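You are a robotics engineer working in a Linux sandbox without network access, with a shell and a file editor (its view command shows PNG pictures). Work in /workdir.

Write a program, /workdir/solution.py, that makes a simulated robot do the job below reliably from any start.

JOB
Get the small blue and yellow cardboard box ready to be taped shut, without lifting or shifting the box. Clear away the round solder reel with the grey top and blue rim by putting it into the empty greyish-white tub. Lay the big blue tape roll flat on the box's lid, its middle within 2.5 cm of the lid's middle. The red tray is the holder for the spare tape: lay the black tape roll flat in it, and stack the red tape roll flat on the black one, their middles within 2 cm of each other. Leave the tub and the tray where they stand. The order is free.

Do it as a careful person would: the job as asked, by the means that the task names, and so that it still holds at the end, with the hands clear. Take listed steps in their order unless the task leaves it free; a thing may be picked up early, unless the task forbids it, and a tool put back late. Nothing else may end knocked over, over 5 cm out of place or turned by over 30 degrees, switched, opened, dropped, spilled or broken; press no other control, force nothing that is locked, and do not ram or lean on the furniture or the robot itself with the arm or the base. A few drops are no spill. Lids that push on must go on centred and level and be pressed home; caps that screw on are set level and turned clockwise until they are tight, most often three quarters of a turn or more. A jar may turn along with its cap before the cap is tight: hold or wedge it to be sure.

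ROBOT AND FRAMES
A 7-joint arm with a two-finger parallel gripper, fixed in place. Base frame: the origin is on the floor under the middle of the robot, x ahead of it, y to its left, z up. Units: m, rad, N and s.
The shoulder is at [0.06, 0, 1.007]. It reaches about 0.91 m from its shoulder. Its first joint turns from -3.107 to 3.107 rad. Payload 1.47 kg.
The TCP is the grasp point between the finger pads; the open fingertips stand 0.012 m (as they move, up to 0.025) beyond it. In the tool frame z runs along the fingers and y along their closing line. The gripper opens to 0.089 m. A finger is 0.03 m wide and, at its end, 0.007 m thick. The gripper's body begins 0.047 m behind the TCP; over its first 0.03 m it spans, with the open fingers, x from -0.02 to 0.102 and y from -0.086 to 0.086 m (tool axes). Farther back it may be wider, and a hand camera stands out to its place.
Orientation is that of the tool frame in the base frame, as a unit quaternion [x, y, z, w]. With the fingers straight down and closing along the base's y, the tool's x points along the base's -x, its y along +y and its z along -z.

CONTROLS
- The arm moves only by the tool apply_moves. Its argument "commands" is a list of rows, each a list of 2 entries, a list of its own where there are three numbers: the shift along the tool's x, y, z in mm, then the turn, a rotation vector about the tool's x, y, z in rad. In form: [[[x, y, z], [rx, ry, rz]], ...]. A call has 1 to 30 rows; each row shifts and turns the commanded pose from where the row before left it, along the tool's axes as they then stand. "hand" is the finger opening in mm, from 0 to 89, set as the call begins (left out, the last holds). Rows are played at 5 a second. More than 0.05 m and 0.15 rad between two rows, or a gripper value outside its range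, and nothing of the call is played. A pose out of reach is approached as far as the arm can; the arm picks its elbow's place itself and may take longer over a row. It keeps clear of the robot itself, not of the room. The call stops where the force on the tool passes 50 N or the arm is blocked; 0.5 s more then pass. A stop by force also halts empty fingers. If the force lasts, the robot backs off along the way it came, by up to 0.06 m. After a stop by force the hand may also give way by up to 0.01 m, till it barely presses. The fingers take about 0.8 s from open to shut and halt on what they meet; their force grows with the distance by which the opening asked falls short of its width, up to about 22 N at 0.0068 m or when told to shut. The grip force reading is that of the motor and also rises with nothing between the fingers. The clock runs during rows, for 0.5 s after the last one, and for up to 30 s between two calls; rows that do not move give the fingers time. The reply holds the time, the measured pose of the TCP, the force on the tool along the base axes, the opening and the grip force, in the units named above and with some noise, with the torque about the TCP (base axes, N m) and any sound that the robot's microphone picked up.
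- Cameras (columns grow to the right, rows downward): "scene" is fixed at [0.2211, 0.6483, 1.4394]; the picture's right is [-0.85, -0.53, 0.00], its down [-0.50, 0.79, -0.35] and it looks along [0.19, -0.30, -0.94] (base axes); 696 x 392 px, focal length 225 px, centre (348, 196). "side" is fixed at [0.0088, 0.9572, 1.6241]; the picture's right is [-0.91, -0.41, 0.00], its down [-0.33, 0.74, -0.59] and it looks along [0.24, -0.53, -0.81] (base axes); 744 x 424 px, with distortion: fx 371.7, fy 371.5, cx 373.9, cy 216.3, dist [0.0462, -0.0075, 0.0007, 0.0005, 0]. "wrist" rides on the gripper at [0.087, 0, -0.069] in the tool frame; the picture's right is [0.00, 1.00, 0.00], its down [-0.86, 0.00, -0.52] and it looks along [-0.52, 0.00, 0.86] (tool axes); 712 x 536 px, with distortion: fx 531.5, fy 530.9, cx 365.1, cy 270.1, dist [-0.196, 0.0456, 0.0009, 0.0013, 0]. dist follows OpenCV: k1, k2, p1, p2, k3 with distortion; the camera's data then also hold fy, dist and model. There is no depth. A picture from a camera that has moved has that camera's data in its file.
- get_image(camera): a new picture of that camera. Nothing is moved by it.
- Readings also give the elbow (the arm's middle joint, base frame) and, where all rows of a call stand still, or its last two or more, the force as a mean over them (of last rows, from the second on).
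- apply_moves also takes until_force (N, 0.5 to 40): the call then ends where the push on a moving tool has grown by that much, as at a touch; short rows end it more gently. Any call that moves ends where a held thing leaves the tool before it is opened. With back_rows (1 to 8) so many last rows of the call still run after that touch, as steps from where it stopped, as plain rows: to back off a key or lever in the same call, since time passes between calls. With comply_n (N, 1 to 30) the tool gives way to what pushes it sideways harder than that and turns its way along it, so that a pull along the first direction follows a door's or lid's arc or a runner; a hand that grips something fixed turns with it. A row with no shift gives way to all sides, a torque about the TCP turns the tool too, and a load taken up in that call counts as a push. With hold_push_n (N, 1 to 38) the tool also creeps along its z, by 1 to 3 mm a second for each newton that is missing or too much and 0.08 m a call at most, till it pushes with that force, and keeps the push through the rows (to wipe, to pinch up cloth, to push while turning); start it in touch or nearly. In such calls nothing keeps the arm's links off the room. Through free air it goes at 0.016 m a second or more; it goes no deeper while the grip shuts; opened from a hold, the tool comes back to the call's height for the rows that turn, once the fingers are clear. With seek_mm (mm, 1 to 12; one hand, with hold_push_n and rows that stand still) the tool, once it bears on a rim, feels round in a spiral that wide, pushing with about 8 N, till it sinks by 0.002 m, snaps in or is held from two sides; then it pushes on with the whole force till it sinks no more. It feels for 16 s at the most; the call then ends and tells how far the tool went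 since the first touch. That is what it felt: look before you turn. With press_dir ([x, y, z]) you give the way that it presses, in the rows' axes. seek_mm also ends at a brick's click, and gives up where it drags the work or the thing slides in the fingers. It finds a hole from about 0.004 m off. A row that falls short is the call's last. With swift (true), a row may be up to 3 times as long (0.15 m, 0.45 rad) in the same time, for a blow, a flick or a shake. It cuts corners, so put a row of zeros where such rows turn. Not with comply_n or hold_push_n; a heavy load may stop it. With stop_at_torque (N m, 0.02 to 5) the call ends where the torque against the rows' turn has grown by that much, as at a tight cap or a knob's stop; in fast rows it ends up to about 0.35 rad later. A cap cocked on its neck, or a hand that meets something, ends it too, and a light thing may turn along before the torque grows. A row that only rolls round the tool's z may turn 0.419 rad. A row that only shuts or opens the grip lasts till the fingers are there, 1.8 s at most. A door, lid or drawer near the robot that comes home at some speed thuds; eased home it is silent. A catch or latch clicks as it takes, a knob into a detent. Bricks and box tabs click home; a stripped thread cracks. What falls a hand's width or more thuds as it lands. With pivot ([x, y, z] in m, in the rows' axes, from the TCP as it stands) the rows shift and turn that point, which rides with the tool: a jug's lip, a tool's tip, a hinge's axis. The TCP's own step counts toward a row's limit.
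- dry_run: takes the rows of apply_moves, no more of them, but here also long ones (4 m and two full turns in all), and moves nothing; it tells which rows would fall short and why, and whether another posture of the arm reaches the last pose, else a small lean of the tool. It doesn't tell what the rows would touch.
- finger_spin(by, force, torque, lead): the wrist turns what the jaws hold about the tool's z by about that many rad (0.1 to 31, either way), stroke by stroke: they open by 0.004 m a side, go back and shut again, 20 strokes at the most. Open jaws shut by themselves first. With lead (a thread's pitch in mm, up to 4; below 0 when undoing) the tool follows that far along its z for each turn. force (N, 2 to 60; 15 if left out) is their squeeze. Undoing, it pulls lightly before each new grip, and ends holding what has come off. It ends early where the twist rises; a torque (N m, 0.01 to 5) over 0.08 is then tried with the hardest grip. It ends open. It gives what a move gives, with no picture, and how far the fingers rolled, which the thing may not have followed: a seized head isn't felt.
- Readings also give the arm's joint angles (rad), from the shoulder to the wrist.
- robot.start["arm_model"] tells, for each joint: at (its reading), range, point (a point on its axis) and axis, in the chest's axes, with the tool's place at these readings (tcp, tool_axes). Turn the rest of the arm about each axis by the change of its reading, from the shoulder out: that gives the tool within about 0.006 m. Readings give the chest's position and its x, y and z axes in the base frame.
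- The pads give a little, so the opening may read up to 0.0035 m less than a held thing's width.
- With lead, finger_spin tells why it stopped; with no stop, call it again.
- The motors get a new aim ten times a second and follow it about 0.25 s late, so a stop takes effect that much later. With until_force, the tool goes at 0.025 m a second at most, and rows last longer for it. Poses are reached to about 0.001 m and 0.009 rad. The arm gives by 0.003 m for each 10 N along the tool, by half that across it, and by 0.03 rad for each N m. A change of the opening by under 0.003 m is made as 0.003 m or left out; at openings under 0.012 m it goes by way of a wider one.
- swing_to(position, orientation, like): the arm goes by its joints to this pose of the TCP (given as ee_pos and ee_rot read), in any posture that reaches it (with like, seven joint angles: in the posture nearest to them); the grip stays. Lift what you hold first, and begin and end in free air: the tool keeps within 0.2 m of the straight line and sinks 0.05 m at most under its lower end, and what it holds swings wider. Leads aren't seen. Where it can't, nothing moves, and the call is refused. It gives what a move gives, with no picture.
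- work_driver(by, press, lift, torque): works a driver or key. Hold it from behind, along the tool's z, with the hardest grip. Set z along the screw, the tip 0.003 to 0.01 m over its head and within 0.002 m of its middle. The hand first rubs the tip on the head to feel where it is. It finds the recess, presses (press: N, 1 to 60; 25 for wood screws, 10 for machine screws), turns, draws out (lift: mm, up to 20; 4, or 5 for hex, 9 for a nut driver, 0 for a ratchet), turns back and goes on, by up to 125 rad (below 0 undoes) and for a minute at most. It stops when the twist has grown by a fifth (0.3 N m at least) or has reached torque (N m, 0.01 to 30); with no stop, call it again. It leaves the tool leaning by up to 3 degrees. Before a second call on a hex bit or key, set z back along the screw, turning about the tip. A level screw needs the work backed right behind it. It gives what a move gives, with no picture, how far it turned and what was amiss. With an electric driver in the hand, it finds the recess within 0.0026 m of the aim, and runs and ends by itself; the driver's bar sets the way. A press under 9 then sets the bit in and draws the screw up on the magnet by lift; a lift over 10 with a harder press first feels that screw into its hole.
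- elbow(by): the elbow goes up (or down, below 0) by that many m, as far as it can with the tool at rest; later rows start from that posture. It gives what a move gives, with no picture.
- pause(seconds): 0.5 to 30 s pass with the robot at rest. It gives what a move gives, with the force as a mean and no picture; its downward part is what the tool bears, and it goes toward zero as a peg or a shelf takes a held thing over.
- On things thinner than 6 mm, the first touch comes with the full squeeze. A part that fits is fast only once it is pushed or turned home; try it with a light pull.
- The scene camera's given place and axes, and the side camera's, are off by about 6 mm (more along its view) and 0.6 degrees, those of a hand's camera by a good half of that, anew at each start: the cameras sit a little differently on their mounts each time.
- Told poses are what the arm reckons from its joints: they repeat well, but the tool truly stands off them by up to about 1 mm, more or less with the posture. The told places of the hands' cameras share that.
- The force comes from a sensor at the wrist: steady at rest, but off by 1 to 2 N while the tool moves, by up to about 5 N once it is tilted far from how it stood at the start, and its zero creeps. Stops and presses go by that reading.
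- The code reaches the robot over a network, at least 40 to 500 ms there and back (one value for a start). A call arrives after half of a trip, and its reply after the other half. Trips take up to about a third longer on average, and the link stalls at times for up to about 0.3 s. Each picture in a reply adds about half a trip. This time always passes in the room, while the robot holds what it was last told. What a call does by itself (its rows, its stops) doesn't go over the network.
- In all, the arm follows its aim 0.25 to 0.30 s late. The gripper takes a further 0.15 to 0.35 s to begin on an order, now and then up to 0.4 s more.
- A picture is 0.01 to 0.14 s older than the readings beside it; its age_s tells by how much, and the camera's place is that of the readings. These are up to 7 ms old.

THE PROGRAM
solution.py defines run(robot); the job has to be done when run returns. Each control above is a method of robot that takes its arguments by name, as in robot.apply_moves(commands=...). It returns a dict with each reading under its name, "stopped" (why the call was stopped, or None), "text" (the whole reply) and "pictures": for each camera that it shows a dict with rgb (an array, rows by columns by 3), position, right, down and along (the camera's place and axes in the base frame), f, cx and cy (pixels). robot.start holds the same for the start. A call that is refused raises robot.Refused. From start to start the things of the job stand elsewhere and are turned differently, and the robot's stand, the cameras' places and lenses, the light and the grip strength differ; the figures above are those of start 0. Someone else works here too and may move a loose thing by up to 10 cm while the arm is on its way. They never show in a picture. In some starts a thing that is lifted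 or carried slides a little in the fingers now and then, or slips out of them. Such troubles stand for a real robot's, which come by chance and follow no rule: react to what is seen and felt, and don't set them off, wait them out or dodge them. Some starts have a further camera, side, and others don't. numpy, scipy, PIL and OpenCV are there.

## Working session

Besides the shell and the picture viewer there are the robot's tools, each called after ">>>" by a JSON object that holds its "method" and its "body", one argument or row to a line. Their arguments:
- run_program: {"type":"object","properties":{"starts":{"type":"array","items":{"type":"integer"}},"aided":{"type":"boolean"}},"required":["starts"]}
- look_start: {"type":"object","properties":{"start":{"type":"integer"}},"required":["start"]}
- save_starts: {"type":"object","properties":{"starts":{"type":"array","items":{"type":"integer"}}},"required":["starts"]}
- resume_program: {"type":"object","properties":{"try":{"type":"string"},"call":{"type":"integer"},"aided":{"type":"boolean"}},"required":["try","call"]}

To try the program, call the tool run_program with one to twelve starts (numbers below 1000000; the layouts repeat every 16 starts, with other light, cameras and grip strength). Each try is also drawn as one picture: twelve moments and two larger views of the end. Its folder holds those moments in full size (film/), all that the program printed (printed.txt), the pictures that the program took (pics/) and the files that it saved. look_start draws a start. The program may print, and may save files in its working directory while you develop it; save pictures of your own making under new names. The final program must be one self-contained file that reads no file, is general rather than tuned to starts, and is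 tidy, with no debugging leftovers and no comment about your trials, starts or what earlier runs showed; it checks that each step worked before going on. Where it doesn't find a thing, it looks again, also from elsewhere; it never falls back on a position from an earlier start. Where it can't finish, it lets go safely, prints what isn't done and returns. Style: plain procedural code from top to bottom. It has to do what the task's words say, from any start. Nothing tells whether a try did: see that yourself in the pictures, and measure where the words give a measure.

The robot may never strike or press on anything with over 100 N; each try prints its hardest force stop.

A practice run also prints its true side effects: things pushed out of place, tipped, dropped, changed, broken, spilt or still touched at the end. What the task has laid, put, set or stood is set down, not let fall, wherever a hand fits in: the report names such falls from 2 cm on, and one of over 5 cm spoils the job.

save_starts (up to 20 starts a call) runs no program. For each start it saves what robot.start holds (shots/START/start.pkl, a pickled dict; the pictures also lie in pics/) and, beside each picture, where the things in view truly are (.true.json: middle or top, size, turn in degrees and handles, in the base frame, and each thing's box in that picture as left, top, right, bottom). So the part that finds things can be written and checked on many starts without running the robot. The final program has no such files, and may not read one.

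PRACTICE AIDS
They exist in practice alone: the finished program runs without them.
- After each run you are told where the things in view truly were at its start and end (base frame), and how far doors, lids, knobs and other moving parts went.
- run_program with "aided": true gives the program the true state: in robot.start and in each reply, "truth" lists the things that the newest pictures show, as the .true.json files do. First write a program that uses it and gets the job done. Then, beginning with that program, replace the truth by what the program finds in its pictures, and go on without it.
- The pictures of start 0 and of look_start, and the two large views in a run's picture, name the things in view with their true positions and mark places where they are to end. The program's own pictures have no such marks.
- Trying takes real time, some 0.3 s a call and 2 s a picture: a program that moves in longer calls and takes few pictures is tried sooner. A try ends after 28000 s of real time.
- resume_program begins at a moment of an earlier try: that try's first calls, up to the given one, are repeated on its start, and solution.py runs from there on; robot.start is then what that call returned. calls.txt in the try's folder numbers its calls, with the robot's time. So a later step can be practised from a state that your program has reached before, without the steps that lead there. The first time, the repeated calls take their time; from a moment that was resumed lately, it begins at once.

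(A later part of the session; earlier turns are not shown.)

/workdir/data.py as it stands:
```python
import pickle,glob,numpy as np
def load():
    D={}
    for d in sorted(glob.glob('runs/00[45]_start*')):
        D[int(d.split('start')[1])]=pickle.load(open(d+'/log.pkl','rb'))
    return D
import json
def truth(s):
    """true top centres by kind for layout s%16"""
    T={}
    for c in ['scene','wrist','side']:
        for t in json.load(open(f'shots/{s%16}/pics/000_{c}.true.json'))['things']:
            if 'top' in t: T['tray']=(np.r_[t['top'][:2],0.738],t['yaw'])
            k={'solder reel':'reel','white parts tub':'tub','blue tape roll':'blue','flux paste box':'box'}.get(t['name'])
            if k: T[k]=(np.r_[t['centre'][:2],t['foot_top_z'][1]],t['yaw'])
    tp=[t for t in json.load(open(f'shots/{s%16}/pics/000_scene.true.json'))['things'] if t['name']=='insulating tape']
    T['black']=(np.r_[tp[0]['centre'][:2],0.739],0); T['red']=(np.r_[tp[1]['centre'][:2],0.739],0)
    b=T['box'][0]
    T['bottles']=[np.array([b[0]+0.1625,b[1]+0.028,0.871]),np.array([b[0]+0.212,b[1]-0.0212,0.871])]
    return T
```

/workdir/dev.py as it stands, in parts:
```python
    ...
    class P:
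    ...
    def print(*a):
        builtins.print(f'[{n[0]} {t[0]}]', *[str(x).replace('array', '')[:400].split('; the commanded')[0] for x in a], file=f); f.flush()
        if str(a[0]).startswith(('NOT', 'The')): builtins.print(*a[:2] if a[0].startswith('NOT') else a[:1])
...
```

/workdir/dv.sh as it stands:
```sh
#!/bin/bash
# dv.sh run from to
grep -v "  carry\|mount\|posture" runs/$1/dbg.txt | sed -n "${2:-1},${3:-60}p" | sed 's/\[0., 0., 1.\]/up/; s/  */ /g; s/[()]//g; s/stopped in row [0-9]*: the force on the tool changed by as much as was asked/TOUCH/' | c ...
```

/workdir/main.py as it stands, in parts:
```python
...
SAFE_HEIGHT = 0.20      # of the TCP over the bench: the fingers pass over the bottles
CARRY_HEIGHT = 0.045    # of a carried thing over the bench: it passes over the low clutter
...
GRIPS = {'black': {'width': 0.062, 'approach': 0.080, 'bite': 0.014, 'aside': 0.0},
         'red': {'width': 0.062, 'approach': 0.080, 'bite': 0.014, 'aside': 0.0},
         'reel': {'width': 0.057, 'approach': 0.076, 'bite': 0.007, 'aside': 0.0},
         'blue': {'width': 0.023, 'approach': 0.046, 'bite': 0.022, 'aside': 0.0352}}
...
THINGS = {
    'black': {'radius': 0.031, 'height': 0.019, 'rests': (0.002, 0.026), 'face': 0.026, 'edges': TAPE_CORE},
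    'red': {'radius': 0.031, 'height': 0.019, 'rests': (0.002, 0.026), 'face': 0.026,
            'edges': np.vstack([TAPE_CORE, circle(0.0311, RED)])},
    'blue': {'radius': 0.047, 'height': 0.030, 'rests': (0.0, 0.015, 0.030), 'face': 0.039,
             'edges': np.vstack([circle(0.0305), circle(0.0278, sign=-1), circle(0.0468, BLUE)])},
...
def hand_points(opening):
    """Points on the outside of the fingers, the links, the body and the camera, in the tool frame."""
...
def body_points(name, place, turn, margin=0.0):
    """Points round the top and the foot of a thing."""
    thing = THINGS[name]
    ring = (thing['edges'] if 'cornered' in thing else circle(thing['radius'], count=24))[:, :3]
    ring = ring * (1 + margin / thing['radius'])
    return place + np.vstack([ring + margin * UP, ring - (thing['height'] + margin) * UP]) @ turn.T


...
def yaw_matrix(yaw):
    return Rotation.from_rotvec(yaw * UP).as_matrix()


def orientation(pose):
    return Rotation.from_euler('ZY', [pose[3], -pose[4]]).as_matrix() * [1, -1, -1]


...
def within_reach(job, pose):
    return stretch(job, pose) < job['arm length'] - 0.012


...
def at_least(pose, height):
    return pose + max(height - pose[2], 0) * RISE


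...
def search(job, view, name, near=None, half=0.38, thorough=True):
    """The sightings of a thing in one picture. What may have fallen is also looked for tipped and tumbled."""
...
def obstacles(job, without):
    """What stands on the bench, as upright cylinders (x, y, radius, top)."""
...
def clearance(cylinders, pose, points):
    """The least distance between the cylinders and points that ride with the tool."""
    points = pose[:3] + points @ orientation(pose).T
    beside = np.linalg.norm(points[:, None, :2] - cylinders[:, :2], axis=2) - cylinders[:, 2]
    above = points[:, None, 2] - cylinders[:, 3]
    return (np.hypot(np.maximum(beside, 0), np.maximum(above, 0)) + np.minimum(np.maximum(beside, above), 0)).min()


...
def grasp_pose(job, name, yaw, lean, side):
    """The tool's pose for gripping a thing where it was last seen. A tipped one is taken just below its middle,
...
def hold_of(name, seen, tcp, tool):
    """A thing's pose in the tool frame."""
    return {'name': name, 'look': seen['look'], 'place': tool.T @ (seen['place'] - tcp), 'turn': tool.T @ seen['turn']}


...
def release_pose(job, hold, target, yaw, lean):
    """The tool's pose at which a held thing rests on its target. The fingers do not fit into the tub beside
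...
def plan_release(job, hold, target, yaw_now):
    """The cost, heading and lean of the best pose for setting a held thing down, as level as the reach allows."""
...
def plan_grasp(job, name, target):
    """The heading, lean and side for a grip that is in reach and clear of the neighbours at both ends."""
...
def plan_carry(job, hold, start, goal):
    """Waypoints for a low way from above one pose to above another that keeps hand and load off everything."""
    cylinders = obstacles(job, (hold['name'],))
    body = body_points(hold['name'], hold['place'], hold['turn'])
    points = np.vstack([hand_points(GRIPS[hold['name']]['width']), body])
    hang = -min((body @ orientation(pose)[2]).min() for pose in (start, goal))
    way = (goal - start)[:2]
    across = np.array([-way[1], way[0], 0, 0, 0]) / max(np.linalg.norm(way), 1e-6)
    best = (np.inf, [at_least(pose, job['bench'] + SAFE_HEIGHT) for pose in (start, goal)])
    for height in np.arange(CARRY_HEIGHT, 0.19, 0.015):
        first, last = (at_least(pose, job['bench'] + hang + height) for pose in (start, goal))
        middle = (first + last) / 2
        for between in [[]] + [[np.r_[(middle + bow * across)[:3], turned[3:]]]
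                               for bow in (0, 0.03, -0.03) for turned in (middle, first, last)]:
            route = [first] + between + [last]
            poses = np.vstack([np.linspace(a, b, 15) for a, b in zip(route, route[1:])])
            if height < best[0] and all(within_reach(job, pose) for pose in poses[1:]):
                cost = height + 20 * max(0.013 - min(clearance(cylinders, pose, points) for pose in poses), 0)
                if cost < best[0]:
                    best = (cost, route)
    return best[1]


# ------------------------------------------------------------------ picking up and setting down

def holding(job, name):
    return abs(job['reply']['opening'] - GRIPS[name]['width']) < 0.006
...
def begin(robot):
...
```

>>> {"method": "run_program", "body": {
  "starts": [65,66,67,68,69,70,73,74,75,76]
}}

```text
start 65: the program ran to its end; ended at 220 s after 125 calls; force stops 0; side effects: none; picture: runs/021_start65/film.png
truly, at the start (base frame, m): solder reel middle [0.389, 0.46, 0.762], turned 135.0 degrees; white parts tub middle [0.326, 0.556, 0.75], turned 170.0 degrees; blue tape roll middle [0.213, 0.473, 0.735], turned -130.0 degrees; flux paste box middle [0.389, 0.46, 0.735], turned 135.0 degrees; insulating tape middle [0.716, 0.142, 0.729], turned 8.0 degrees; red parts tray top [0.518, 0.335, 0.724], turned 17.0 degrees; insulating tape middle [0.718, 0.353, 0.729], turned -161.0 degrees; lid middle [0.601, 0.438, 0.863], turned -45.0 degrees; lid middle [0.552, 0.488, 0.863], turned -45.0 degrees; red parts tray middle [0.518, 0.335, 0.729], turned 17.0 degrees; distilled water bottle middle [0.601, 0.438, 0.794], turned -45.0 degrees; alcohol bottle middle [0.552, 0.488, 0.794], turned -45.0 degrees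; glass dish middle [0.493, 0.542, 0.737], turned 135.0 degrees
truly, at the end (base frame, m): solder reel middle [0.326, 0.556, 0.736], turned 123.0 degrees; white parts tub middle [0.326, 0.557, 0.75], turned 170.0 degrees; blue tape roll middle [0.388, 0.46, 0.765], turned -148.0 degrees; flux paste box middle [0.389, 0.46, 0.735], turned 135.0 degrees; insulating tape middle [0.517, 0.336, 0.733], turned 2.0 degrees; red parts tray top [0.518, 0.335, 0.724], turned 17.0 degrees; insulating tape middle [0.517, 0.336, 0.752], turned 133.0 degrees; lid middle [0.552, 0.488, 0.863], turned -45.0 degrees; lid middle [0.601, 0.438, 0.863], turned -45.0 degrees; alcohol bottle middle [0.552, 0.488, 0.794], turned -45.0 degrees; glass dish middle [0.493, 0.542, 0.737], turned 135.0 degrees; distilled water bottle middle [0.601, 0.438, 0.794], turned -45.0 degrees; board scrubbing brush middle [0.351, 0.641, 0.728], turned 135.0 degrees; red parts tray middle [0.518, 0.335, 0.729], turned 17.0 degrees; scorched short fuse middle [0.387, 0.68, 0.725], turned 143.0 degrees; smoky plastic pot middle [0.598, 0.644, 0.745], turned 135.0 degrees
truly, parts that move: wire clip jaw turns from 0 (shut) to 26 (open) degrees: -0 at the start, -0 to -0 on the way, -0 at the end

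start 66: the program ran to its end; ended at 175 s after 113 calls; force stops 0; side effects: none; picture: runs/021_start66/film.png
truly, at the start (base frame, m): solder reel middle [0.354, 0.566, 0.762], turned 135.0 degrees; white parts tub middle [0.083, 0.752, 0.75], turned 105.0 degrees; blue tape roll middle [0.268, 0.647, 0.735], turned 55.0 degrees; flux paste box middle [0.354, 0.566, 0.735], turned 135.0 degrees; insulating tape middle [0.701, 0.231, 0.729], turned -60.0 degrees; red parts tray top [0.402, 0.425, 0.724], turned 39.0 degrees; insulating tape middle [0.648, 0.095, 0.729], turned 32.0 degrees
truly, at the end (base frame, m): solder reel middle [0.083, 0.753, 0.736], turned 162.0 degrees; white parts tub middle [0.083, 0.752, 0.75], turned 105.0 degrees; blue tape roll middle [0.353, 0.565, 0.765], turned 45.0 degrees; flux paste box middle [0.353, 0.566, 0.735], turned 135.0 degrees; insulating tape middle [0.402, 0.425, 0.733], turned -28.0 degrees; red parts tray top [0.402, 0.425, 0.724], turned 39.0 degrees; insulating tape middle [0.403, 0.424, 0.752], turned 67.0 degrees; lid middle [0.516, 0.594, 0.863], turned -45.0 degrees; lid middle [0.566, 0.544, 0.863], turned -45.0 degrees; alcohol bottle middle [0.516, 0.594, 0.794], turned -45.0 degrees; glass dish middle [0.458, 0.648, 0.737], turned 135.0 degrees; distilled water bottle middle [0.566, 0.544, 0.794], turned -45.0 degrees; red parts tray middle [0.402, 0.425, 0.729], turned 39.0 degrees; board scrubbing brush middle [0.316, 0.747, 0.728], turned 135.0 degrees; scorched short fuse middle [0.351, 0.786, 0.725], turned 143.0 degrees; smoky plastic pot middle [0.562, 0.75, 0.745], turned 135.0 degrees
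truly, parts that move: wire clip jaw turns from 0 (shut) to 26 (open) degrees: -0 at the start, -0 to -0 on the way, -0 at the end

start 67: the program ran to its end; ended at 197 s after 108 calls; force stops 0; side effects: none; picture: runs/021_start67/film.png
truly, at the start (base frame, m): solder reel middle [0.318, 0.46, 0.762], turned 135.0 degrees; white parts tub middle [0.074, 0.753, 0.75], turned 112.0 degrees; blue tape roll middle [0.129, 0.594, 0.735], turned 38.0 degrees; flux paste box middle [0.318, 0.46, 0.735], turned 135.0 degrees; insulating tape middle [0.626, 0.112, 0.729], turned 15.0 degrees; red parts tray top [0.409, 0.362, 0.724], turned -152.0 degrees; insulating tape middle [0.501, 0.218, 0.729], turned 176.0 degrees; lid middle [0.53, 0.438, 0.863], turned -45.0 degrees; lid middle [0.481, 0.488, 0.863], turned -45.0 degrees; distilled water bottle middle [0.53, 0.438, 0.794], turned -45.0 degrees; alcohol bottle middle [0.481, 0.488, 0.794], turned -45.0 degrees; red parts tray middle [0.409, 0.362, 0.729], turned -152.0 degrees; glass dish middle [0.422, 0.542, 0.737], turned 135.0 degrees; transistor packet middle [0.573, 0.559, 0.728], turned 135.0 degrees; disc thermostat middle [0.693, 0.262, 0.729], turned 135.0 degrees; new short pink fuse middle [0.711, 0.279, 0.727], turned 135.0 degrees
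truly, at the end (base frame, m): solder reel middle [0.075, 0.752, 0.736], turned 165.0 degrees; white parts tub middle [0.074, 0.753, 0.75], turned 112.0 degrees; blue tape roll middle [0.318, 0.458, 0.765], turned 12.0 degrees; flux paste box middle [0.318, 0.46, 0.735], turned 135.0 degrees; insulating tape middle [0.409, 0.362, 0.733], turned 5.0 degrees; red parts tray top [0.409, 0.362, 0.724], turned -152.0 degrees; insulating tape middle [0.409, 0.362, 0.752], turned 151.0 degrees; lid middle [0.481, 0.488, 0.863], turned -45.0 degrees; lid middle [0.53, 0.438, 0.863], turned -45.0 degrees; alcohol bottle middle [0.481, 0.488, 0.794], turned -45.0 degrees; glass dish middle [0.422, 0.542, 0.737], turned 135.0 degrees; red parts tray middle [0.409, 0.362, 0.729], turned -152.0 degrees; distilled water bottle middle [0.53, 0.438, 0.794], turned -45.0 degrees; board scrubbing brush middle [0.281, 0.641, 0.728], turned 135.0 degrees; scorched short fuse middle [0.316, 0.68, 0.725], turned 143.0 degrees; smoky plastic pot middle [0.527, 0.644, 0.745], turned 135.0 degrees
truly, parts that move: wire clip jaw turns from 0 (shut) to 26 (open) degrees: -0 at the start, -0 to -0 on the way, -0 at the end

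start 68: the program ran to its end; ended at 266 s after 151 calls; force stops 0; side effects: none; picture: runs/021_start68/film.png
truly, at the start (base frame, m): solder reel middle [0.354, 0.566, 0.762], turned 135.0 degrees; white parts tub middle [0.071, 0.808, 0.75], turned 61.0 degrees; blue tape roll middle [0.088, 0.652, 0.735], turned -33.0 degrees; flux paste box middle [0.354, 0.566, 0.735], turned 135.0 degrees; insulating tape middle [0.614, 0.461, 0.729], turned 128.0 degrees; red parts tray top [0.397, 0.385, 0.724], turned -148.0 degrees; insulating tape middle [0.558, 0.226, 0.729], turned 88.0 degrees; red parts tray middle [0.397, 0.385, 0.729], turned -148.0 degrees; lid middle [0.566, 0.544, 0.863], turned -45.0 degrees; lid middle [0.516, 0.594, 0.863], turned -45.0 degrees; distilled water bottle middle [0.566, 0.544, 0.794], turned -45.0 degrees
truly, at the end (base frame, m): solder reel middle [0.068, 0.804, 0.736], turned 170.0 degrees; white parts tub middle [0.069, 0.807, 0.75], turned 61.0 degrees; blue tape roll middle [0.354, 0.566, 0.765], turned -58.0 degrees; flux paste box middle [0.354, 0.566, 0.735], turned 135.0 degrees; insulating tape middle [0.397, 0.385, 0.733], turned 102.0 degrees; red parts tray top [0.397, 0.385, 0.724], turned -148.0 degrees; insulating tape middle [0.397, 0.386, 0.752], turned 121.0 degrees; lid middle [0.516, 0.594, 0.863], turned -45.0 degrees; lid middle [0.566, 0.544, 0.863], turned -45.0 degrees; alcohol bottle middle [0.516, 0.594, 0.794], turned -45.0 degrees; glass dish middle [0.458, 0.648, 0.737], turned 135.0 degrees; distilled water bottle middle [0.566, 0.544, 0.794], turned -45.0 degrees; board scrubbing brush middle [0.316, 0.747, 0.728], turned 135.0 degrees; red parts tray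 middle [0.397, 0.385, 0.729], turned -148.0 degrees; scorched short fuse middle [0.351, 0.786, 0.725], turned 143.0 degrees; smoky plastic pot middle [0.562, 0.75, 0.745], turned 135.0 degrees
truly, parts that move: wire clip jaw turns from 0 (shut) to 26 (open) degrees: -0 at the start, -0 to -0 on the way, -0 at the end
The solder reel slipped out of the fingers.

start 69: the program ran to its end; ended at 178 s after 115 calls; force stops 0; side effects: none; picture: runs/021_start69/film.png
truly, at the start (base frame, m): solder reel middle [0.354, 0.495, 0.762], turned 135.0 degrees; white parts tub middle [0.152, 0.773, 0.75], turned -47.0 degrees; blue tape roll middle [0.17, 0.518, 0.735], turned 106.0 degrees; flux paste box middle [0.354, 0.495, 0.735], turned 135.0 degrees; insulating tape middle [0.646, 0.383, 0.729], turned 82.0 degrees; red parts tray top [0.448, 0.338, 0.724], turned 78.0 degrees; insulating tape middle [0.514, 0.179, 0.729], turned 67.0 degrees; red parts tray middle [0.448, 0.338, 0.729], turned 78.0 degrees; lid middle [0.566, 0.474, 0.863], turned -45.0 degrees
truly, at the end (base frame, m): solder reel middle [0.15, 0.772, 0.736], turned 162.0 degrees; white parts tub middle [0.152, 0.773, 0.75], turned -47.0 degrees; blue tape roll middle [0.352, 0.495, 0.765], turned 90.0 degrees; flux paste box middle [0.353, 0.495, 0.735], turned 135.0 degrees; insulating tape middle [0.447, 0.338, 0.733], turned 50.0 degrees; red parts tray top [0.448, 0.338, 0.724], turned 78.0 degrees; insulating tape middle [0.447, 0.337, 0.752], turned 94.0 degrees; lid middle [0.516, 0.523, 0.863], turned -45.0 degrees; lid middle [0.566, 0.474, 0.863], turned -45.0 degrees; alcohol bottle middle [0.516, 0.523, 0.794], turned -45.0 degrees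; glass dish middle [0.458, 0.578, 0.737], turned 135.0 degrees; distilled water bottle middle [0.566, 0.474, 0.794], turned -45.0 degrees; board scrubbing brush middle [0.316, 0.677, 0.728], turned 135.0 degrees; red parts tray middle [0.448, 0.338, 0.729], turned 78.0 degrees; scorched short fuse middle [0.351, 0.715, 0.725], turned 143.0 degrees; smoky plastic pot middle [0.562, 0.68, 0.745], turned 135.0 degrees
truly, parts that move: wire clip jaw turns from 0 (shut) to 26 (open) degrees: -0 at the start, -0 to -0 on the way, -0 at the end

start 70: the program ran to its end; ended at 178 s after 108 calls; force stops 0; side effects: none; picture: runs/021_start70/film.png
truly, at the start (base frame, m): solder reel middle [0.389, 0.46, 0.762], turned 135.0 degrees; white parts tub middle [0.126, 0.617, 0.75], turned 101.0 degrees; blue tape roll middle [0.284, 0.569, 0.735], turned 84.0 degrees; flux paste box middle [0.389, 0.46, 0.735], turned 135.0 degrees; insulating tape middle [0.687, 0.37, 0.729], turned -178.0 degrees; red parts tray top [0.602, 0.265, 0.724], turned 152.0 degrees; insulating tape middle [0.522, 0.144, 0.729], turned 137.0 degrees
truly, at the end (base frame, m): solder reel middle [0.125, 0.616, 0.736], turned 161.0 degrees; white parts tub middle [0.126, 0.617, 0.75], turned 101.0 degrees; blue tape roll middle [0.388, 0.46, 0.765], turned 71.0 degrees; flux paste box middle [0.388, 0.46, 0.735], turned 135.0 degrees; insulating tape middle [0.601, 0.265, 0.733], turned 128.0 degrees; red parts tray top [0.602, 0.265, 0.724], turned 152.0 degrees; insulating tape middle [0.601, 0.265, 0.752], turned 146.0 degrees; lid middle [0.552, 0.488, 0.863], turned -45.0 degrees; lid middle [0.601, 0.438, 0.863], turned -45.0 degrees; alcohol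 bottle middle [0.552, 0.488, 0.794], turned -45.0 degrees; glass dish middle [0.493, 0.542, 0.737], turned 135.0 degrees; distilled water bottle middle [0.601, 0.438, 0.794], turned -45.0 degrees; board scrubbing brush middle [0.351, 0.641, 0.728], turned 135.0 degrees; scorched short fuse middle [0.387, 0.68, 0.725], turned 143.0 degrees; smoky plastic pot middle [0.598, 0.644, 0.745], turned 135.0 degrees; transistor packet middle [0.643, 0.559, 0.728], turned 135.0 degrees

start 73: the program ran to its end; ended at 173 s after 108 calls; force stops 0; side effects: none; picture: runs/021_start73/film.png
truly, at the start (base frame, m): solder reel middle [0.389, 0.53, 0.762], turned 135.0 degrees; white parts tub middle [0.078, 0.689, 0.75], turned 146.0 degrees; blue tape roll middle [0.25, 0.545, 0.735], turned 123.0 degrees; flux paste box middle [0.389, 0.53, 0.735], turned 135.0 degrees; insulating tape middle [0.642, 0.146, 0.729], turned 162.0 degrees; red parts tray top [0.498, 0.412, 0.724], turned 57.0 degrees; insulating tape middle [0.421, 0.317, 0.729], turned -112.0 degrees; lid middle [0.601, 0.509, 0.863], turned -45.0 degrees; red parts tray middle [0.498, 0.412, 0.729], turned 57.0 degrees; lid middle [0.552, 0.559, 0.863], turned -45.0 degrees; distilled water bottle middle [0.601, 0.509, 0.794], turned -45.0 degrees; alcohol bottle middle [0.552, 0.559, 0.794], turned -45.0 degrees; disc thermostat middle [0.764, 0.332, 0.729], turned 135.0 degrees; new short pink fuse middle [0.781, 0.35, 0.727], turned 135.0 degrees; grey AA cell middle [0.802, 0.282, 0.731], turned 135.0 degrees
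truly, at the end (base frame, m): solder reel middle [0.079, 0.689, 0.736], turned 167.0 degrees; white parts tub middle [0.078, 0.689, 0.75], turned 146.0 degrees; blue tape roll middle [0.39, 0.53, 0.765], turned 112.0 degrees; flux paste box middle [0.389, 0.53, 0.735], turned 135.0 degrees; insulating tape middle [0.499, 0.413, 0.733], turned 161.0 degrees; red parts tray top [0.498, 0.412, 0.724], turned 57.0 degrees; insulating tape middle [0.5, 0.413, 0.752], turned -141.0 degrees; lid middle [0.552, 0.559, 0.863], turned -45.0 degrees; lid middle [0.601, 0.509, 0.863], turned -45.0 degrees; alcohol bottle middle [0.552, 0.559, 0.794], turned -45.0 degrees; glass dish middle [0.493, 0.613, 0.737], turned 135.0 degrees; distilled water bottle middle [0.601, 0.509, 0.794], turned -45.0 degrees; red parts tray middle [0.498, 0.412, 0.729], turned 57.0 degrees; board scrubbing brush middle [0.351, 0.712, 0.728], turned 135.0 degrees; scorched short fuse middle [0.387, 0.75, 0.725], turned 143.0 degrees; smoky plastic pot middle [0.598, 0.715, 0.745], turned 135.0 degrees
truly, parts that move: wire clip jaw turns from 0 (shut) to 26 (open) degrees: -0 at the start, -0 to -0 on the way, -0 at the end

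start 74: the program ran to its end; ended at 193 s after 109 calls; force stops 0; side effects: none; picture: runs/021_start74/film.png
truly, at the start (base frame, m): solder reel middle [0.354, 0.495, 0.762], turned 135.0 degrees; white parts tub middle [0.052, 0.625, 0.75], turned -24.0 degrees; blue tape roll middle [0.176, 0.521, 0.735], turned 150.0 degrees; flux paste box middle [0.354, 0.495, 0.735], turned 135.0 degrees; insulating tape middle [0.655, 0.244, 0.729], turned -145.0 degrees; red parts tray top [0.445, 0.38, 0.724], turned 131.0 degrees; insulating tape middle [0.674, 0.373, 0.729], turned 14.0 degrees; lid middle [0.566, 0.474, 0.863], turned -45.0 degrees; red parts tray middle [0.445, 0.38, 0.729], turned 131.0 degrees; lid middle [0.516, 0.523, 0.863], turned -45.0 degrees; distilled water bottle middle [0.566, 0.474, 0.794], turned -45.0 degrees; disc thermostat middle [0.728, 0.297, 0.729], turned 135.0 degrees
truly, at the end (base frame, m): solder reel middle [0.052, 0.625, 0.736], turned 169.0 degrees; white parts tub middle [0.052, 0.625, 0.75], turned -24.0 degrees; blue tape roll middle [0.354, 0.494, 0.765], turned 133.0 degrees; flux paste box middle [0.353, 0.495, 0.735], turned 135.0 degrees; insulating tape middle [0.445, 0.38, 0.733], turned -167.0 degrees; red parts tray top [0.445, 0.38, 0.724], turned 131.0 degrees; insulating tape middle [0.445, 0.381, 0.752], turned -2.0 degrees; lid middle [0.516, 0.523, 0.863], turned -45.0 degrees; lid middle [0.566, 0.474, 0.863], turned -45.0 degrees; alcohol bottle middle [0.516, 0.523, 0.794], turned -45.0 degrees; glass dish middle [0.458, 0.578, 0.737], turned 135.0 degrees; distilled water bottle middle [0.566, 0.474, 0.794], turned -45.0 degrees; red parts tray middle [0.445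, 0.38, 0.729], turned 131.0 degrees; board scrubbing brush middle [0.316, 0.677, 0.728], turned 135.0 degrees; smoky plastic pot middle [0.562, 0.68, 0.745], turned 135.0 degrees; transistor packet middle [0.608, 0.594, 0.728], turned 135.0 degrees
truly, parts that move: wire clip jaw turns from 0 (shut) to 26 (open) degrees: -0 at the start, -0 to -0 on the way, -0 at the end

start 75: the program ran to its end; ended at 210 s after 125 calls; force stops 0; side effects: none; picture: runs/021_start75/film.png
truly, at the start (base frame, m): solder reel middle [0.283, 0.495, 0.762], turned 135.0 degrees; white parts tub middle [0.052, 0.779, 0.75], turned 117.0 degrees; blue tape roll middle [0.067, 0.586, 0.735], turned -1.0 degrees; flux paste box middle [0.283, 0.495, 0.735], turned 135.0 degrees; insulating tape middle [0.605, 0.441, 0.729], turned 58.0 degrees; red parts tray top [0.238, 0.365, 0.724], turned 129.0 degrees; insulating tape middle [0.43, 0.383, 0.729], turned 15.0 degrees; red parts tray middle [0.238, 0.365, 0.729], turned 129.0 degrees
truly, at the end (base frame, m): solder reel middle [0.05, 0.781, 0.736], turned 159.0 degrees; white parts tub middle [0.051, 0.78, 0.75], turned 117.0 degrees; blue tape roll middle [0.283, 0.495, 0.765], turned -25.0 degrees; flux paste box middle [0.283, 0.495, 0.735], turned 135.0 degrees; insulating tape middle [0.237, 0.366, 0.733], turned -1.0 degrees; red parts tray top [0.238, 0.365, 0.724], turned 129.0 degrees; insulating tape middle [0.237, 0.365, 0.752], turned 63.0 degrees; lid middle [0.445, 0.523, 0.863], turned -45.0 degrees; lid middle [0.495, 0.474, 0.863], turned -45.0 degrees; alcohol bottle middle [0.445, 0.523, 0.794], turned -45.0 degrees; glass dish middle [0.387, 0.578, 0.737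], turned 135.0 degrees; red parts tray middle [0.238, 0.365, 0.729], turned 129.0 degrees; distilled water bottle middle [0.495, 0.474, 0.794], turned -45.0 degrees; board scrubbing brush middle [0.245, 0.677, 0.728], turned 135.0 degrees; smoky plastic pot middle [0.491, 0.68, 0.745], turned 135.0 degrees; transistor packet middle [0.537, 0.594, 0.728], turned 135.0 degrees
truly, parts that move: wire clip jaw turns from 0 (shut) to 26 (open) degrees: -0 at the start, -0 to -0 on the way, -0 at the end
The black tape slipped out of the fingers.

start 76: the program ran to its end; ended at 173 s after 108 calls; force stops 0; side effects: none; picture: runs/021_start76/film.png
truly, at the start (base frame, m): solder reel middle [0.354, 0.495, 0.762], turned 135.0 degrees; white parts tub middle [0.076, 0.726, 0.75], turned -12.0 degrees; blue tape roll middle [0.211, 0.45, 0.735], turned 47.0 degrees; flux paste box middle [0.354, 0.495, 0.735], turned 135.0 degrees; insulating tape middle [0.677, 0.13, 0.729], turned 46.0 degrees; red parts tray top [0.39, 0.302, 0.724], turned 43.0 degrees; insulating tape middle [0.575, 0.193, 0.729], turned -8.0 degrees; lid middle [0.566, 0.474, 0.863], turned -45.0 degrees; lid middle [0.516, 0.523, 0.863], turned -45.0 degrees; red parts tray middle [0.39, 0.302, 0.729], turned 43.0 degrees; distilled water bottle middle [0.566, 0.474, 0.794], turned -45.0 degrees; alcohol bottle middle [0.516, 0.523, 0.794], turned -45.0 degrees; disc thermostat middle [0.728, 0.297, 0.729], turned 135.0 degrees; glass dish middle [0.458, 0.578, 0.737], turned 135.0 degrees; new short pink fuse middle [0.746, 0.315, 0.727], turned 135.0 degrees; blue spare relay middle [0.765, 0.334, 0.732], turned 135.0 degrees
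truly, at the end (base frame, m): solder reel middle [0.075, 0.726, 0.736], turned 167.0 degrees; white parts tub middle [0.076, 0.726, 0.75], turned -12.0 degrees; blue tape roll middle [0.353, 0.495, 0.765], turned 35.0 degrees; flux paste box middle [0.353, 0.495, 0.735], turned 135.0 degrees; insulating tape middle [0.39, 0.303, 0.733], turned 77.0 degrees; red parts tray top [0.39, 0.302, 0.724], turned 43.0 degrees; insulating tape middle [0.389, 0.303, 0.752], turned 14.0 degrees; lid middle [0.516, 0.523, 0.863], turned -45.0 degrees; lid middle [0.566, 0.474, 0.863], turned -45.0 degrees; alcohol bottle middle [0.516, 0.523, 0.794], turned -45.0 degrees; glass dish middle [0.458, 0.578, 0.737], turned 135.0 degrees; distilled water bottle middle [0.566, 0.474, 0.794], turned -45.0 degrees; board scrubbing brush middle [0.316, 0.677, 0.728], turned 135.0 degrees; red parts tray middle [0.39, 0.302, 0.729], turned 43.0 degrees; scorched short fuse middle [0.351, 0.715, 0.725], turned 143.0 degrees; smoky plastic pot middle [0.562, 0.68, 0.745], turned 135.0 degrees
truly, parts that move: temperature dial turns from -120 (shut) to 120 (open) degrees: -120 at the start, -120 to -120 on the way, -120 at the end
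```

```bash
cd /workdir && cp main.py tmp/main_v5.py; for s in 65 66 67 68 69 70 73 74 75 76; do echo "== $s"; grep -h "slipped\|  at \|failed\|!!\|NOT\|Trace\|None$" runs/021_start$s/dbg.txt | cut -c1-130; done; ./dv.sh 021_start68 12 44
```

```text
== 65
[42 79.8]   sight red: None
[44 86.2]   grip failed True 1 0.0796 None
[88 157.8]   lowered [0.3 0.2 0.3] [0.1, -0.2, -1.2] 0.0566 None
== 66
[77 125.8]   lowered [ 0.4  0.5 -0.5] [-0.1, 0.5, -1.0] 0.0568 None
== 67
[72 138.9]   lowered [0.9 0.1 0.5] [0.1, 0.2, -0.8] 0.0563 None
== 68
[53 103.8]   sight red: None
[55 110.7]   grip failed True 1 0.0796 None
[94 171.2] !! stopped in row 1: the held thing left the tool; the commande [0.0, 0.2, 0.0] 0.0 []
[95 172.4] The solder reel slipped out of the fingers.
[95 172.4]   at [0.349 0.558 0.833 1.092 0.453] 0.0
[115 205.8]   lowered [ 0.2 -0.6 -0.4] [-0.1, 0.0, -1.2] 0.0559 None
== 69
[79 127.4]   lowered [-0.3 -0.2  1. ] [0.1, 0.1, -1.2] 0.0564 None
== 70
[72 115.0]   lowered [-0.3 -0.2  0.1] [0.0, 0.2, -1.0] 0.056 None
== 73
[72 122.6]   lowered [-0.2 -0.1  0. ] [0.0, 0.1, -1.4] 0.0561 None
== 74
[73 136.9]   lowered [-0.5  0.4 -0.4] [0.0, -0.1, -1.3] 0.0564 None
== 75
[22 47.8] !! stopped in row 6: the held thing left the tool; the commande [0.1, -0.2, 0.0] 0.0 []
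[23 48.8] The black tape slipped out of the fingers.
[23 48.8]   at [0.602 0.441 0.882 0.16  0.054] 0.0
[89 154.4]   lowered [ 0.5 -0.6  0.1] [0.5, -0.1, -1.0] 0.0568 None
== 76
[72 122.5]   lowered [0.3 0.2 0.7] [-0.1, -0.1, -1.4] 0.0564 None
[55 110.7] grip failed True 1 0.0796 None
[60 117.0] sight red: 'red', [0.6275, 0.1759, 0.7381], up, 0.99, 1.0
[60 117.0] plan red: [0.3 0. 0. ] clear 0.175
[65 123.6] sight red: 'red', [0.628 , 0.1749, 0.7385], up, 0.98, 1.0
[68 128.4] sight red: 'red', [0.6281, 0.1747, 0.7388], up, 0.94, 1.0
[73 137.7] hold red: [-0.0004 0.0001 0.0066] [-0. 0.01 -1. ] 0.96, 0.88 0.0609
[73 137.7] sight black: 'blac', [0.3965, 0.3853, 0.7427], up, 1.0, 0.59
[76 145.1] lowered [-0. 0.4 -0.2] [-0.1, 0.0, 0.2] 0.0609 TOUCH
[82 153.8] sight red: 'red', [0.3957, 0.3871, 0.7616], up, 0.9, 1.0
[82 153.8] plan reel: [1.1 0.45 0. ] clear 0.017
[87 160.9] sight reel: 'reel', [0.3532, 0.5658, 0.7738], up, 0.99, 1.0
[90 165.3] sight reel: 'reel', [0.3537, 0.5658, 0.7733], up, 0.94, 1.0
[94 171.2] !! stopped in row 1: the held thing left the tool; the commande [0.0, 0.2, 0.0] 0.0 []
[95 172.4] The solder reel slipped out of the fingers.
[95 172.4] at [0.349 0.558 0.833 1.092 0.453] 0.0
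[99 177.2] sight reel: 'reel', [0.3538, 0.5651, 0.7737], up, 0.97, 1.0
[99 177.2] plan reel: [1.09 0.45 0. ] clear 0.016
[104 184.1] sight reel: 'reel', [0.3542, 0.5653, 0.7734], up, 0.99, 1.0
[107 188.4] sight reel: 'reel', [0.3548, 0.5651, 0.7732], up, 0.94, 1.0
[112 198.3] hold reel: [ 0.0031 -0. 0.0143] [ 0.44 0.01 -0.9 ] 0.92, 0.81 0.0559
[112 198.3] sight tub: 'tub', [0.0705, 0.8073, 0.7797], up, 0.97, 0.72
[115 205.8] lowered [ 0.2 -0.6 -0.4] [-0.1, 0.0, -1.2] 0.0559 None
[121 213.3] sight reel: 'reel', [0.0672, 0.8034, 0.7471], up, 0.83, 1.0
[121 213.3] plan blue: [ 1.53 0. -1. ] clear 0.039
[126 221.6] sight blue: 'blue', [0.0878, 0.6514, 0.7501], up, 0.97, 0.9
[129 226.8] sight blue: 'blue', [0.0883, 0.6523, 0.7501], up, 0.92, 0.59
[134 235.2] hold blue: [ 0.0002 -0.0347 0.0021] [ 0.01 0.02 -1. ] 0.92, 0.53 0.0236
[134 235.2] sight box: 'box', [0.3533, 0.5654, 0.749 ], up, 0.92, 0.48
[137 242.2] lowered [0.5 0.7 0. ] [-0.7, -0.8, 1.4] 0.0236 TOUCH
[143 251.5] sight blue: 'blue', [0.3525, 0.5663, 0.7798], up, 0.92, 1.0
[145 254.2] sight red: 'red', [0.3956, 0.3867, 0.7617], up, 0.9, 1.0
[147 259.1] sight reel: 'reel', [0.0676, 0.8034, 0.7474], up, 0.89, 1.0
[149 262.9] sight blue: 'blue', [0.3524, 0.5663, 0.7801], up, 0.94, 1.0
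```

```bash
cd /workdir && cat > tmp/ch.py <<'E'
import glob,re,sys,numpy as np
for f in sorted(sum([glob.glob(f'runs/{p}/dbg.txt') for p in sys.argv[1:]],[]),key=lambda f:int(f.split('start')[1].split('/')[0])%16):
    out=[];cur=None
    for l in open(f):
        m=re.search(r'plan (\w+): \[(.*?)\]',l)
        if m: cur=[m[1]+'(%.2f)'%float(m[2].split()[1])]; out.append(cur)
        m=re.search(r'carry \[(.*?)\]',l)
        if m: cur.append('%d'%round(1000*(float(m[1].split()[2])-0.72)))
    s=int(f.split('start')[1].split('/')[0])
    print(s%16,s,' | '.join(' '.join(c) for c in out if len(c)>1))
E
python tmp/ch.py '021_*' '015_*' '014_*'
```

```text
0 64 black(0.00) 70 70 | red(0.00) 70 89 | reel(0.45) 80 128 | blue(0.00) 79 103
1 65 black(0.00) 70 70 | red(0.20) 191 191 | reel(0.00) 113 124 | blue(0.00) 78 91 104
2 66 black(0.00) 69 69 | red(0.00) 68 86 | reel(0.25) 81 126 | blue(0.00) 76 97
3 67 black(0.00) 70 70 | red(0.00) 69 88 | reel(0.25) 81 127 | blue(0.00) 76 101
4 68 black(0.25) 72 72 72 | red(0.00) 70 88 | reel(0.45) 81 127 | reel(0.45) 80 127 | blue(0.00) 76 100
5 69 black(0.05) 71 71 71 | red(0.00) 71 90 | reel(0.35) 82 127 | blue(0.00) 77 98
5 53 black(0.05) 70 70 70 | red(0.00) 69 88 | reel(0.35) 82 126 | blue(0.00) 78 99
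6 70 black(0.20) 72 72 | red(0.00) 72 90 | reel(0.00) 84 125 | blue(0.00) 80 105
6 54 black(0.25) 72 72 72 | red(0.00) 70 88 | reel(0.00) 83 124 | blue(0.00) 77 99
7 71 black(0.10) 71 71 71 | red(0.00) 71 89 | reel(0.00) 84 125 | blue(0.00) 78 102
7 55 black(0.25) 70 70 | red(0.00) 70 89 | reel(0.00) 83 123 | blue(0.00) 77 100
8 72 black(0.15) 71 71 | black(0.00) 70 70 | red(0.00) 70 88 | reel(0.00) 83 124 | blue(0.00) 78 101
8 56 black(0.65) 73 73 | red(0.00) 70 88 | reel(0.00) 83 124 | blue(0.00) 78 101
9 73 black(0.00) 70 70 | red(0.00) 69 88 | reel(0.00) 83 123 | blue(0.00) 78 100
9 57 black(0.00) 70 70 | red(0.00) 70 89 | reel(0.00) 82 124 | blue(0.00) 76 97
10 74 black(0.00) 71 71 | red(0.10) 70 79 89 | reel(0.00) 83 125 | blue(0.00) 78 102
10 58 black(0.00) 70 70 | red(0.10) 67 77 86 | reel(0.00) 82 125 | blue(0.00) 78 100
11 75 black(0.05) 190 | black(0.25) 191 191 | red(0.00) 70 79 88 | reel(0.35) 82 127 | blue(0.00) 78 101
11 59 black(0.05) 189 189 189 | red(0.00) 69 87 | reel(0.35) 81 128 | blue(0.00) 77 102
12 76 black(0.00) 69 69 | red(0.00) 69 88 | reel(0.15) 82 126 | blue(0.00) 77 98
12 60 black(0.00) 70 70 | red(0.00) 70 89 | reel(0.15) 83 127 | blue(0.00) 79 100
13 61 black(0.30) 71 71 71 | red(0.00) 71 89 | reel(0.30) 81 127 | blue(0.00) 78 104
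14 62 black(0.05) 98 98 98 | red(0.00) 70 88 | reel(0.10) 84 124 | blue(0.00) 78 99
15 63 black(0.55) 73 73 | red(0.00) 68 87 | reel(0.15) 82 127 | blue(0.00) 76 100
```

```bash
cd /workdir && ls shots | tr '\n' ' '; cat off.py | head -50; ./dv.sh 021_start65 8 16; grep -A1 -B3 "carry" runs/021_start65/dbg.txt | sed -n 8,22p | cut -c1-120
```

```text
0 1 10 11 12 13 14 15 2 3 4 5 6 7 8 9 import glob,json,re,numpy as np,cv2,importlib,builtins
from data import truth
import main as M
M.print=lambda *a,**k:None
def pic(run,n):
    p=json.load(open(f'runs/{run}/pics/{int(n):03d}_wrist.json'))
    p={k:(np.array(v,float) if isinstance(v,list) else v) for k,v in p.items()}
    p['rgb']=cv2.imread(f'runs/{run}/pics/{int(n):03d}_wrist.png')[:,:,::-1].copy(); return p
def nums(run): return [int(f.split('/')[-1][:3]) for f in sorted(glob.glob(f'runs/{run}/pics/*_wrist.png'))][1:]
def runs(pat='0*'): return [r.split('/')[-1] for r in sorted(glob.glob(f'runs/{pat}_start*')) if int(r.split('/')[-1][:3])>=6]
def mount(run): return M.find_mount_error([pic(run,n) for n in nums(run)[:4]],0.0887)
def TT(run):
    T=truth(int(run.split('start')[1])); b=T.pop('bottles'); T={k:v[0] for k,v in T.items()}
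    T['red-capped bottle'],T['blue-capped bottle']=b; return T
[34 69.4] sight black: 'blac', [0.5161, 0.336 , 0.743 ], up, 1.0, 1.0
[34 69.4] plan red: [0.49 0.2 0. ] clear 0.03
[39 75.5] sight red: 'red', [0.7168, 0.3525, 0.7388], up, 0.99, 1.0
[42 79.8] sight red: None
[44 86.2] grip failed True 1 0.0796 None
[49 91.5] sight red: 'red', [0.6349, 0.3839, 0.7396], up, 0.99, 1.0
[49 91.5] plan red: [1.29 0.2 0. ] clear 0.003
[54 98.5] sight red: 'red', [0.6345, 0.3829, 0.7389], up, 0.99, 1.0
[57 102.8] sight red: 'red', [0.635 , 0.3823, 0.7388], up, 0.99, 1.0
[49 91.5]   plan red: [1.29 0.2  0.  ] clear 0.003
[54 98.5]   sight red: ('red', ([0.6345, 0.3829, 0.7389]), ([0., 0., 1.]), 0.99, 1.0)
[57 102.8]   sight red: ('red', ([0.635 , 0.3823, 0.7388]), ([0., 0., 1.]), 0.99, 1.0)
[59 106.0]   carry [0.633 0.38  0.911 1.282 0.204]
[60 110.8]   carry [0.486 0.333 0.911 0.111 0.204]
[62 114.3]   hold red: [0.0024 0.0002 0.0076] [ 0.2   0.01 -0.98] (0.95, 0.89) 0.0616
--
[72 134.6]   plan reel: [1.3 0.  0. ] clear 0.02
[77 141.2]   sight reel: ('reel', ([0.3882, 0.4591, 0.7745]), ([0., 0., 1.]), 0.95, 1.0)
[80 145.1]   sight reel: ('reel', ([0.3883, 0.4589, 0.7742]), ([0., 0., 1.]), 0.91, 1.0)
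[82 148.2]   carry [0.388 0.459 0.833 1.305 0.001]
[83 150.1]   carry [ 0.318  0.543  0.844  1.127 -0.002]
[85 152.0]   hold reel: [-0.0009  0.0001  0.0142] [ 0.  0. -1.] (0.85, 0.81) 0.0566
--
[94 165.1]   plan blue: [ 1.26  0.   -1.  ] clear 0.032
```

```bash
cd /workdir && cat data.py | head -40; python - <<'E'
import json
t=json.load(open('/workdir/shots/11/pics/000_scene.true.json')) if False else None
import glob; print(glob.glob('/workdir/shots/11/*')+glob.glob('/workdir/shots/11/pics/*'))
E
```

```text
import pickle,glob,numpy as np
def load():
    D={}
    for d in sorted(glob.glob('runs/00[45]_start*')):
        D[int(d.split('start')[1])]=pickle.load(open(d+'/log.pkl','rb'))
    return D
import json
def truth(s):
    """true top centres by kind for layout s%16"""
    T={}
    for c in ['scene','wrist','side']:
        for t in json.load(open(f'shots/{s%16}/pics/000_{c}.true.json'))['things']:
            if 'top' in t: T['tray']=(np.r_[t['top'][:2],0.738],t['yaw'])
            k={'solder reel':'reel','white parts tub':'tub','blue tape roll':'blue','flux paste box':'box'}.get(t['name'])
            if k: T[k]=(np.r_[t['centre'][:2],t['foot_top_z'][1]],t['yaw'])
    tp=[t for t in json.load(open(f'shots/{s%16}/pics/000_scene.true.json'))['things'] if t['name']=='insulating tape']
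    T['black']=(np.r_[tp[0]['centre'][:2],0.739],0); T['red']=(np.r_[tp[1]['centre'][:2],0.739],0)
    b=T['box'][0]
    T['bottles']=[np.array([b[0]+0.1625,b[1]+0.028,0.871]),np.array([b[0]+0.212,b[1]-0.0212,0.871])]
    return T
['/workdir/shots/11/start.pkl', '/workdir/shots/11/pics', '/workdir/shots/11/pics/000_wrist.true.json', '/workdir/shots/11/pics/000_scene.png', '/workdir/shots/11/pics/000_side.true.json', '/workdir/shots/11/pics/000_wrist.json', '/workdir/shots/11/pics/000_scene.json', '/workdir/shots/11/pics/000_scene.true.json', '/workdir/shots/11/pics/000_wrist.png', '/workdir/shots/11/pics/000_side.json', '/workdir/shots/11/pics/000_side.png']
```

```bash
cd /workdir && python - <<'E'
s=open('main.py').read()
old=s[s.index("    best = (np.inf, [at_least(pose, job['bench'] + SAFE_HEIGHT) for pose in (start, goal)])"):s.index("# ------------------------------------------------------------------ picking up")]
new='''    best = (np.inf, [at_least(pose, job['bench'] + SAFE_HEIGHT) for pose in (start, goal)])
    for height in np.arange(CARRY_HEIGHT, 0.19, 0.015):
        first, last = (at_least(pose, job['bench'] + hang + height) for pose in (start, goal))
        middle, first_gap = (first + last) / 2, clearance(cylinders, first, points)
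        bowed = [(abs(bow), [first, np.r_[(middle + bow * across)[:3], turned[3:]], last])
                 for bow in (0, 0.03, -0.03, 0.06, -0.06, 0.09, -0.09) for turned in (middle, first, last)]
        for bow, route in [(0, [first, last])] + bowed:
            poses = np.vstack([np.linspace(a, b, 15) for a, b in zip(route, route[1:])])
            cost = height + 0.1 * bow
            if cost < best[0] and all(within_reach(job, pose) for pose in poses[1:]):
                wanted = np.clip(first_gap + 0.1 * np.linalg.norm((poses - first)[:, :2], axis=1), 0.002, 0.013)
                cost += 20 * max(0, *(wanted - [clearance(cylinders, pose, points) for pose in poses]))
                if cost < best[0]:
                    best = (cost, route)
    return best[1]


'''
open('tmp/main_new.py','w').write(s.replace(old,new))
E
cat > tmp/pl.py <<'E'
import sys,pickle,time,importlib
sys.path[:0]=['.','tmp']
import numpy as np
from data import truth
from multiprocessing import Pool
def one(a):
    mod,L,seed=a
    M=importlib.import_module(mod)
    class R: start=pickle.load(open(f'shots/{L}/start.pkl','rb'))
    job=M.begin(R); job['bench']=0.72
    T=truth(L); b=T.pop('bottles'); T['red-capped bottle'],T['blue-capped bottle']=(b[0],0),(b[1],0)
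    for k,(p,y) in T.items(): job['seen'][k]={'look':k,'place':p.copy(),'turn':M.yaw_matrix(np.radians(y)),'view':0}
    rng=np.random.default_rng(seed*16+L); out=[]
    for name,target in M.STEPS:
        if seed and name!='reel':
            cyl=M.obstacles(job,(name,))[1:]
            for _ in range(100):
                an=rng.uniform(0,7); p=job['seen'][name]['place']+rng.uniform(0.05,0.1)*np.array([np.cos(an),np.sin(an),0])
                if (np.linalg.norm(cyl[:,:2]-p[:2],axis=1)-cyl[:,2]).min()>M.THINGS[name]['radius']+0.005 and p[0]+p[1]>T['box'][0][:2].sum()-0.19 and np.linalg.norm(p[:2]-T['tray'][0][:2])>0.09:
                    job['seen'][name]['place']=p; break
        plan=M.plan_grasp(job,name,target)
        if plan is None: out.append((L,seed,name,None,0,0,0,0,0)); continue
        pose=M.grasp_pose(job,name,*plan); hold=M.hold_of(name,job['seen'][name],pose[:3],M.orientation(pose))
        c,yaw,lean=M.plan_release(job,hold,target,pose[3])
        goal=M.release_pose(job,hold,target,yaw,lean)-(0.015+0.055*lean)*np.array([np.cos(yaw),np.sin(yaw),0,0,0])+0.04*M.RISE
        t=time.process_time(); route=M.plan_carry(job,hold,pose,goal); t=time.process_time()-t
        cyl=M.obstacles(job,(name,)); pts=np.vstack([M.hand_points(M.GRIPS[name]['width']),M.body_points(name,hold['place'],hold['turn'])])
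        poses=np.vstack([np.linspace(a,b,40) for a,b in zip(route,route[1:])])
        gap=min(M.clearance(cyl,p,pts) for p in poses)
        g0=M.clearance(cyl,pose,M.hand_points(M.GRIPS[name]['approach']))
        edge=((poses[:,0]+poses[:,1]).min()-(T['box'][0][:2].sum()-0.25))/2**.5
        out.append((L,seed,name,route[0][2]-pose[2],gap,g0,t,edge,np.linalg.norm((route[1]-(route[0]+route[-1])/2)[:2])*(len(route)==3)))
        top=job['seen'][target]['place'].copy(); top[2]={'tray':0.724,'tub':0.724}.get(target,top[2])+M.THINGS[name]['height']
        job['seen'][name]['place']=top
    return out
if __name__=='__main__':
    for mod in sys.argv[1:]:
        with Pool() as P: R=sum(P.map(one,[(mod,L,s) for L in range(16) for s in range(5)]),[])
        print(mod,'n',len(R),'noplan',sum(r[3] is None for r in R),'high',sum((r[3] or 0)>0.07 for r in R),'maxtime',max(r[6] for r in R))
        for r in R:
            if r[3] is None or r[3]>0.07 or r[4]<0.006 or r[8]>0.04: print('  ',r[:3],np.round([r[3] or -1,*r[4:]],3))
E
nproc; OMP_NUM_THREADS=1 timeout 550 python tmp/pl.py main main_new
```

```text
2
main n 320 noplan 0 high 14 maxtime 3.26249679
   (1, 1, 'blue') [0.075 0.015 0.034 0.855 0.097 0.   ]
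   (1, 3, 'red') [0.165 0.016 0.004 3.262 0.159 0.   ]
   (1, 4, 'red') [0.075 0.013 0.016 0.83  0.156 0.   ]
   (4, 2, 'black') [ 0.165  0.014 -0.003  2.368  0.016  0.   ]
   (6, 2, 'blue') [0.075 0.016 0.028 0.598 0.162 0.   ]
   (6, 3, 'black') [0.135 0.014 0.006 1.88  0.13  0.03 ]
   (7, 1, 'blue') [0.075 0.016 0.028 0.62  0.172 0.   ]
   (8, 4, 'black') [0.165 0.016 0.004 2.455 0.032 0.   ]
   (11, 0, 'black') [0.165 0.014 0.023 2.387 0.035 0.   ]
   (11, 1, 'red') [0.09  0.012 0.008 1.487 0.025 0.   ]
   (11, 2, 'black') [0.105 0.017 0.033 1.26  0.039 0.   ]
   (11, 2, 'red') [0.075 0.016 0.016 0.62  0.025 0.   ]
   (11, 3, 'black') [0.09  0.024 0.029 0.933 0.039 0.   ]
   (11, 4, 'black') [0.165 0.014 0.012 2.416 0.025 0.   ]
main_new n 320 noplan 0 high 3 maxtime 5.488132272999991
   (1, 0, 'reel') [0.015 0.013 0.022 0.773 0.092 0.09 ]
   (1, 1, 'reel') [0.015 0.013 0.022 0.746 0.092 0.09 ]
   (1, 1, 'blue') [0.045 0.013 0.034 0.622 0.061 0.06 ]
   (1, 2, 'reel') [0.015 0.013 0.022 0.74  0.092 0.09 ]
   (1, 3, 'red') [0.045 0.004 0.004 0.59  0.159 0.06 ]
   (1, 3, 'reel') [0.015 0.013 0.022 0.803 0.092 0.09 ]
   (1, 4, 'red') [0.045 0.017 0.016 0.57  0.156 0.06 ]
   (1, 4, 'reel') [0.015 0.013 0.022 0.744 0.092 0.09 ]
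   (4, 2, 'black') [ 0.045  0.002 -0.003  0.721  0.016  0.09 ]
   (6, 2, 'blue') [0.045 0.006 0.028 0.033 0.162 0.   ]
   (6, 3, 'black') [0.045 0.008 0.006 0.349 0.13  0.06 ]
   (8, 4, 'black') [0.045 0.004 0.004 0.032 0.032 0.   ]
   (10, 0, 'red') [0.045 0.024 0.035 0.336 0.138 0.06 ]
   (11, 0, 'black') [0.105 0.016 0.023 3.34  0.035 0.09 ]
   (11, 1, 'red') [0.075 0.011 0.008 1.45  0.025 0.   ]
   (11, 2, 'black') [0.045 0.013 0.033 0.39  0.039 0.06 ]
   (11, 2, 'red') [0.06  0.014 0.016 1.228 0.025 0.09 ]
   (11, 3, 'black') [0.045 0.016 0.029 0.343 0.039 0.06 ]
   (11, 3, 'red') [0.045 0.016 0.024 0.531 0.021 0.09 ]
   (11, 4, 'black') [0.165 0.014 0.012 5.488 0.025 0.   ]
   (14, 0, 'black') [0.045 0.022 0.03  0.402 0.085 0.06 ]
```

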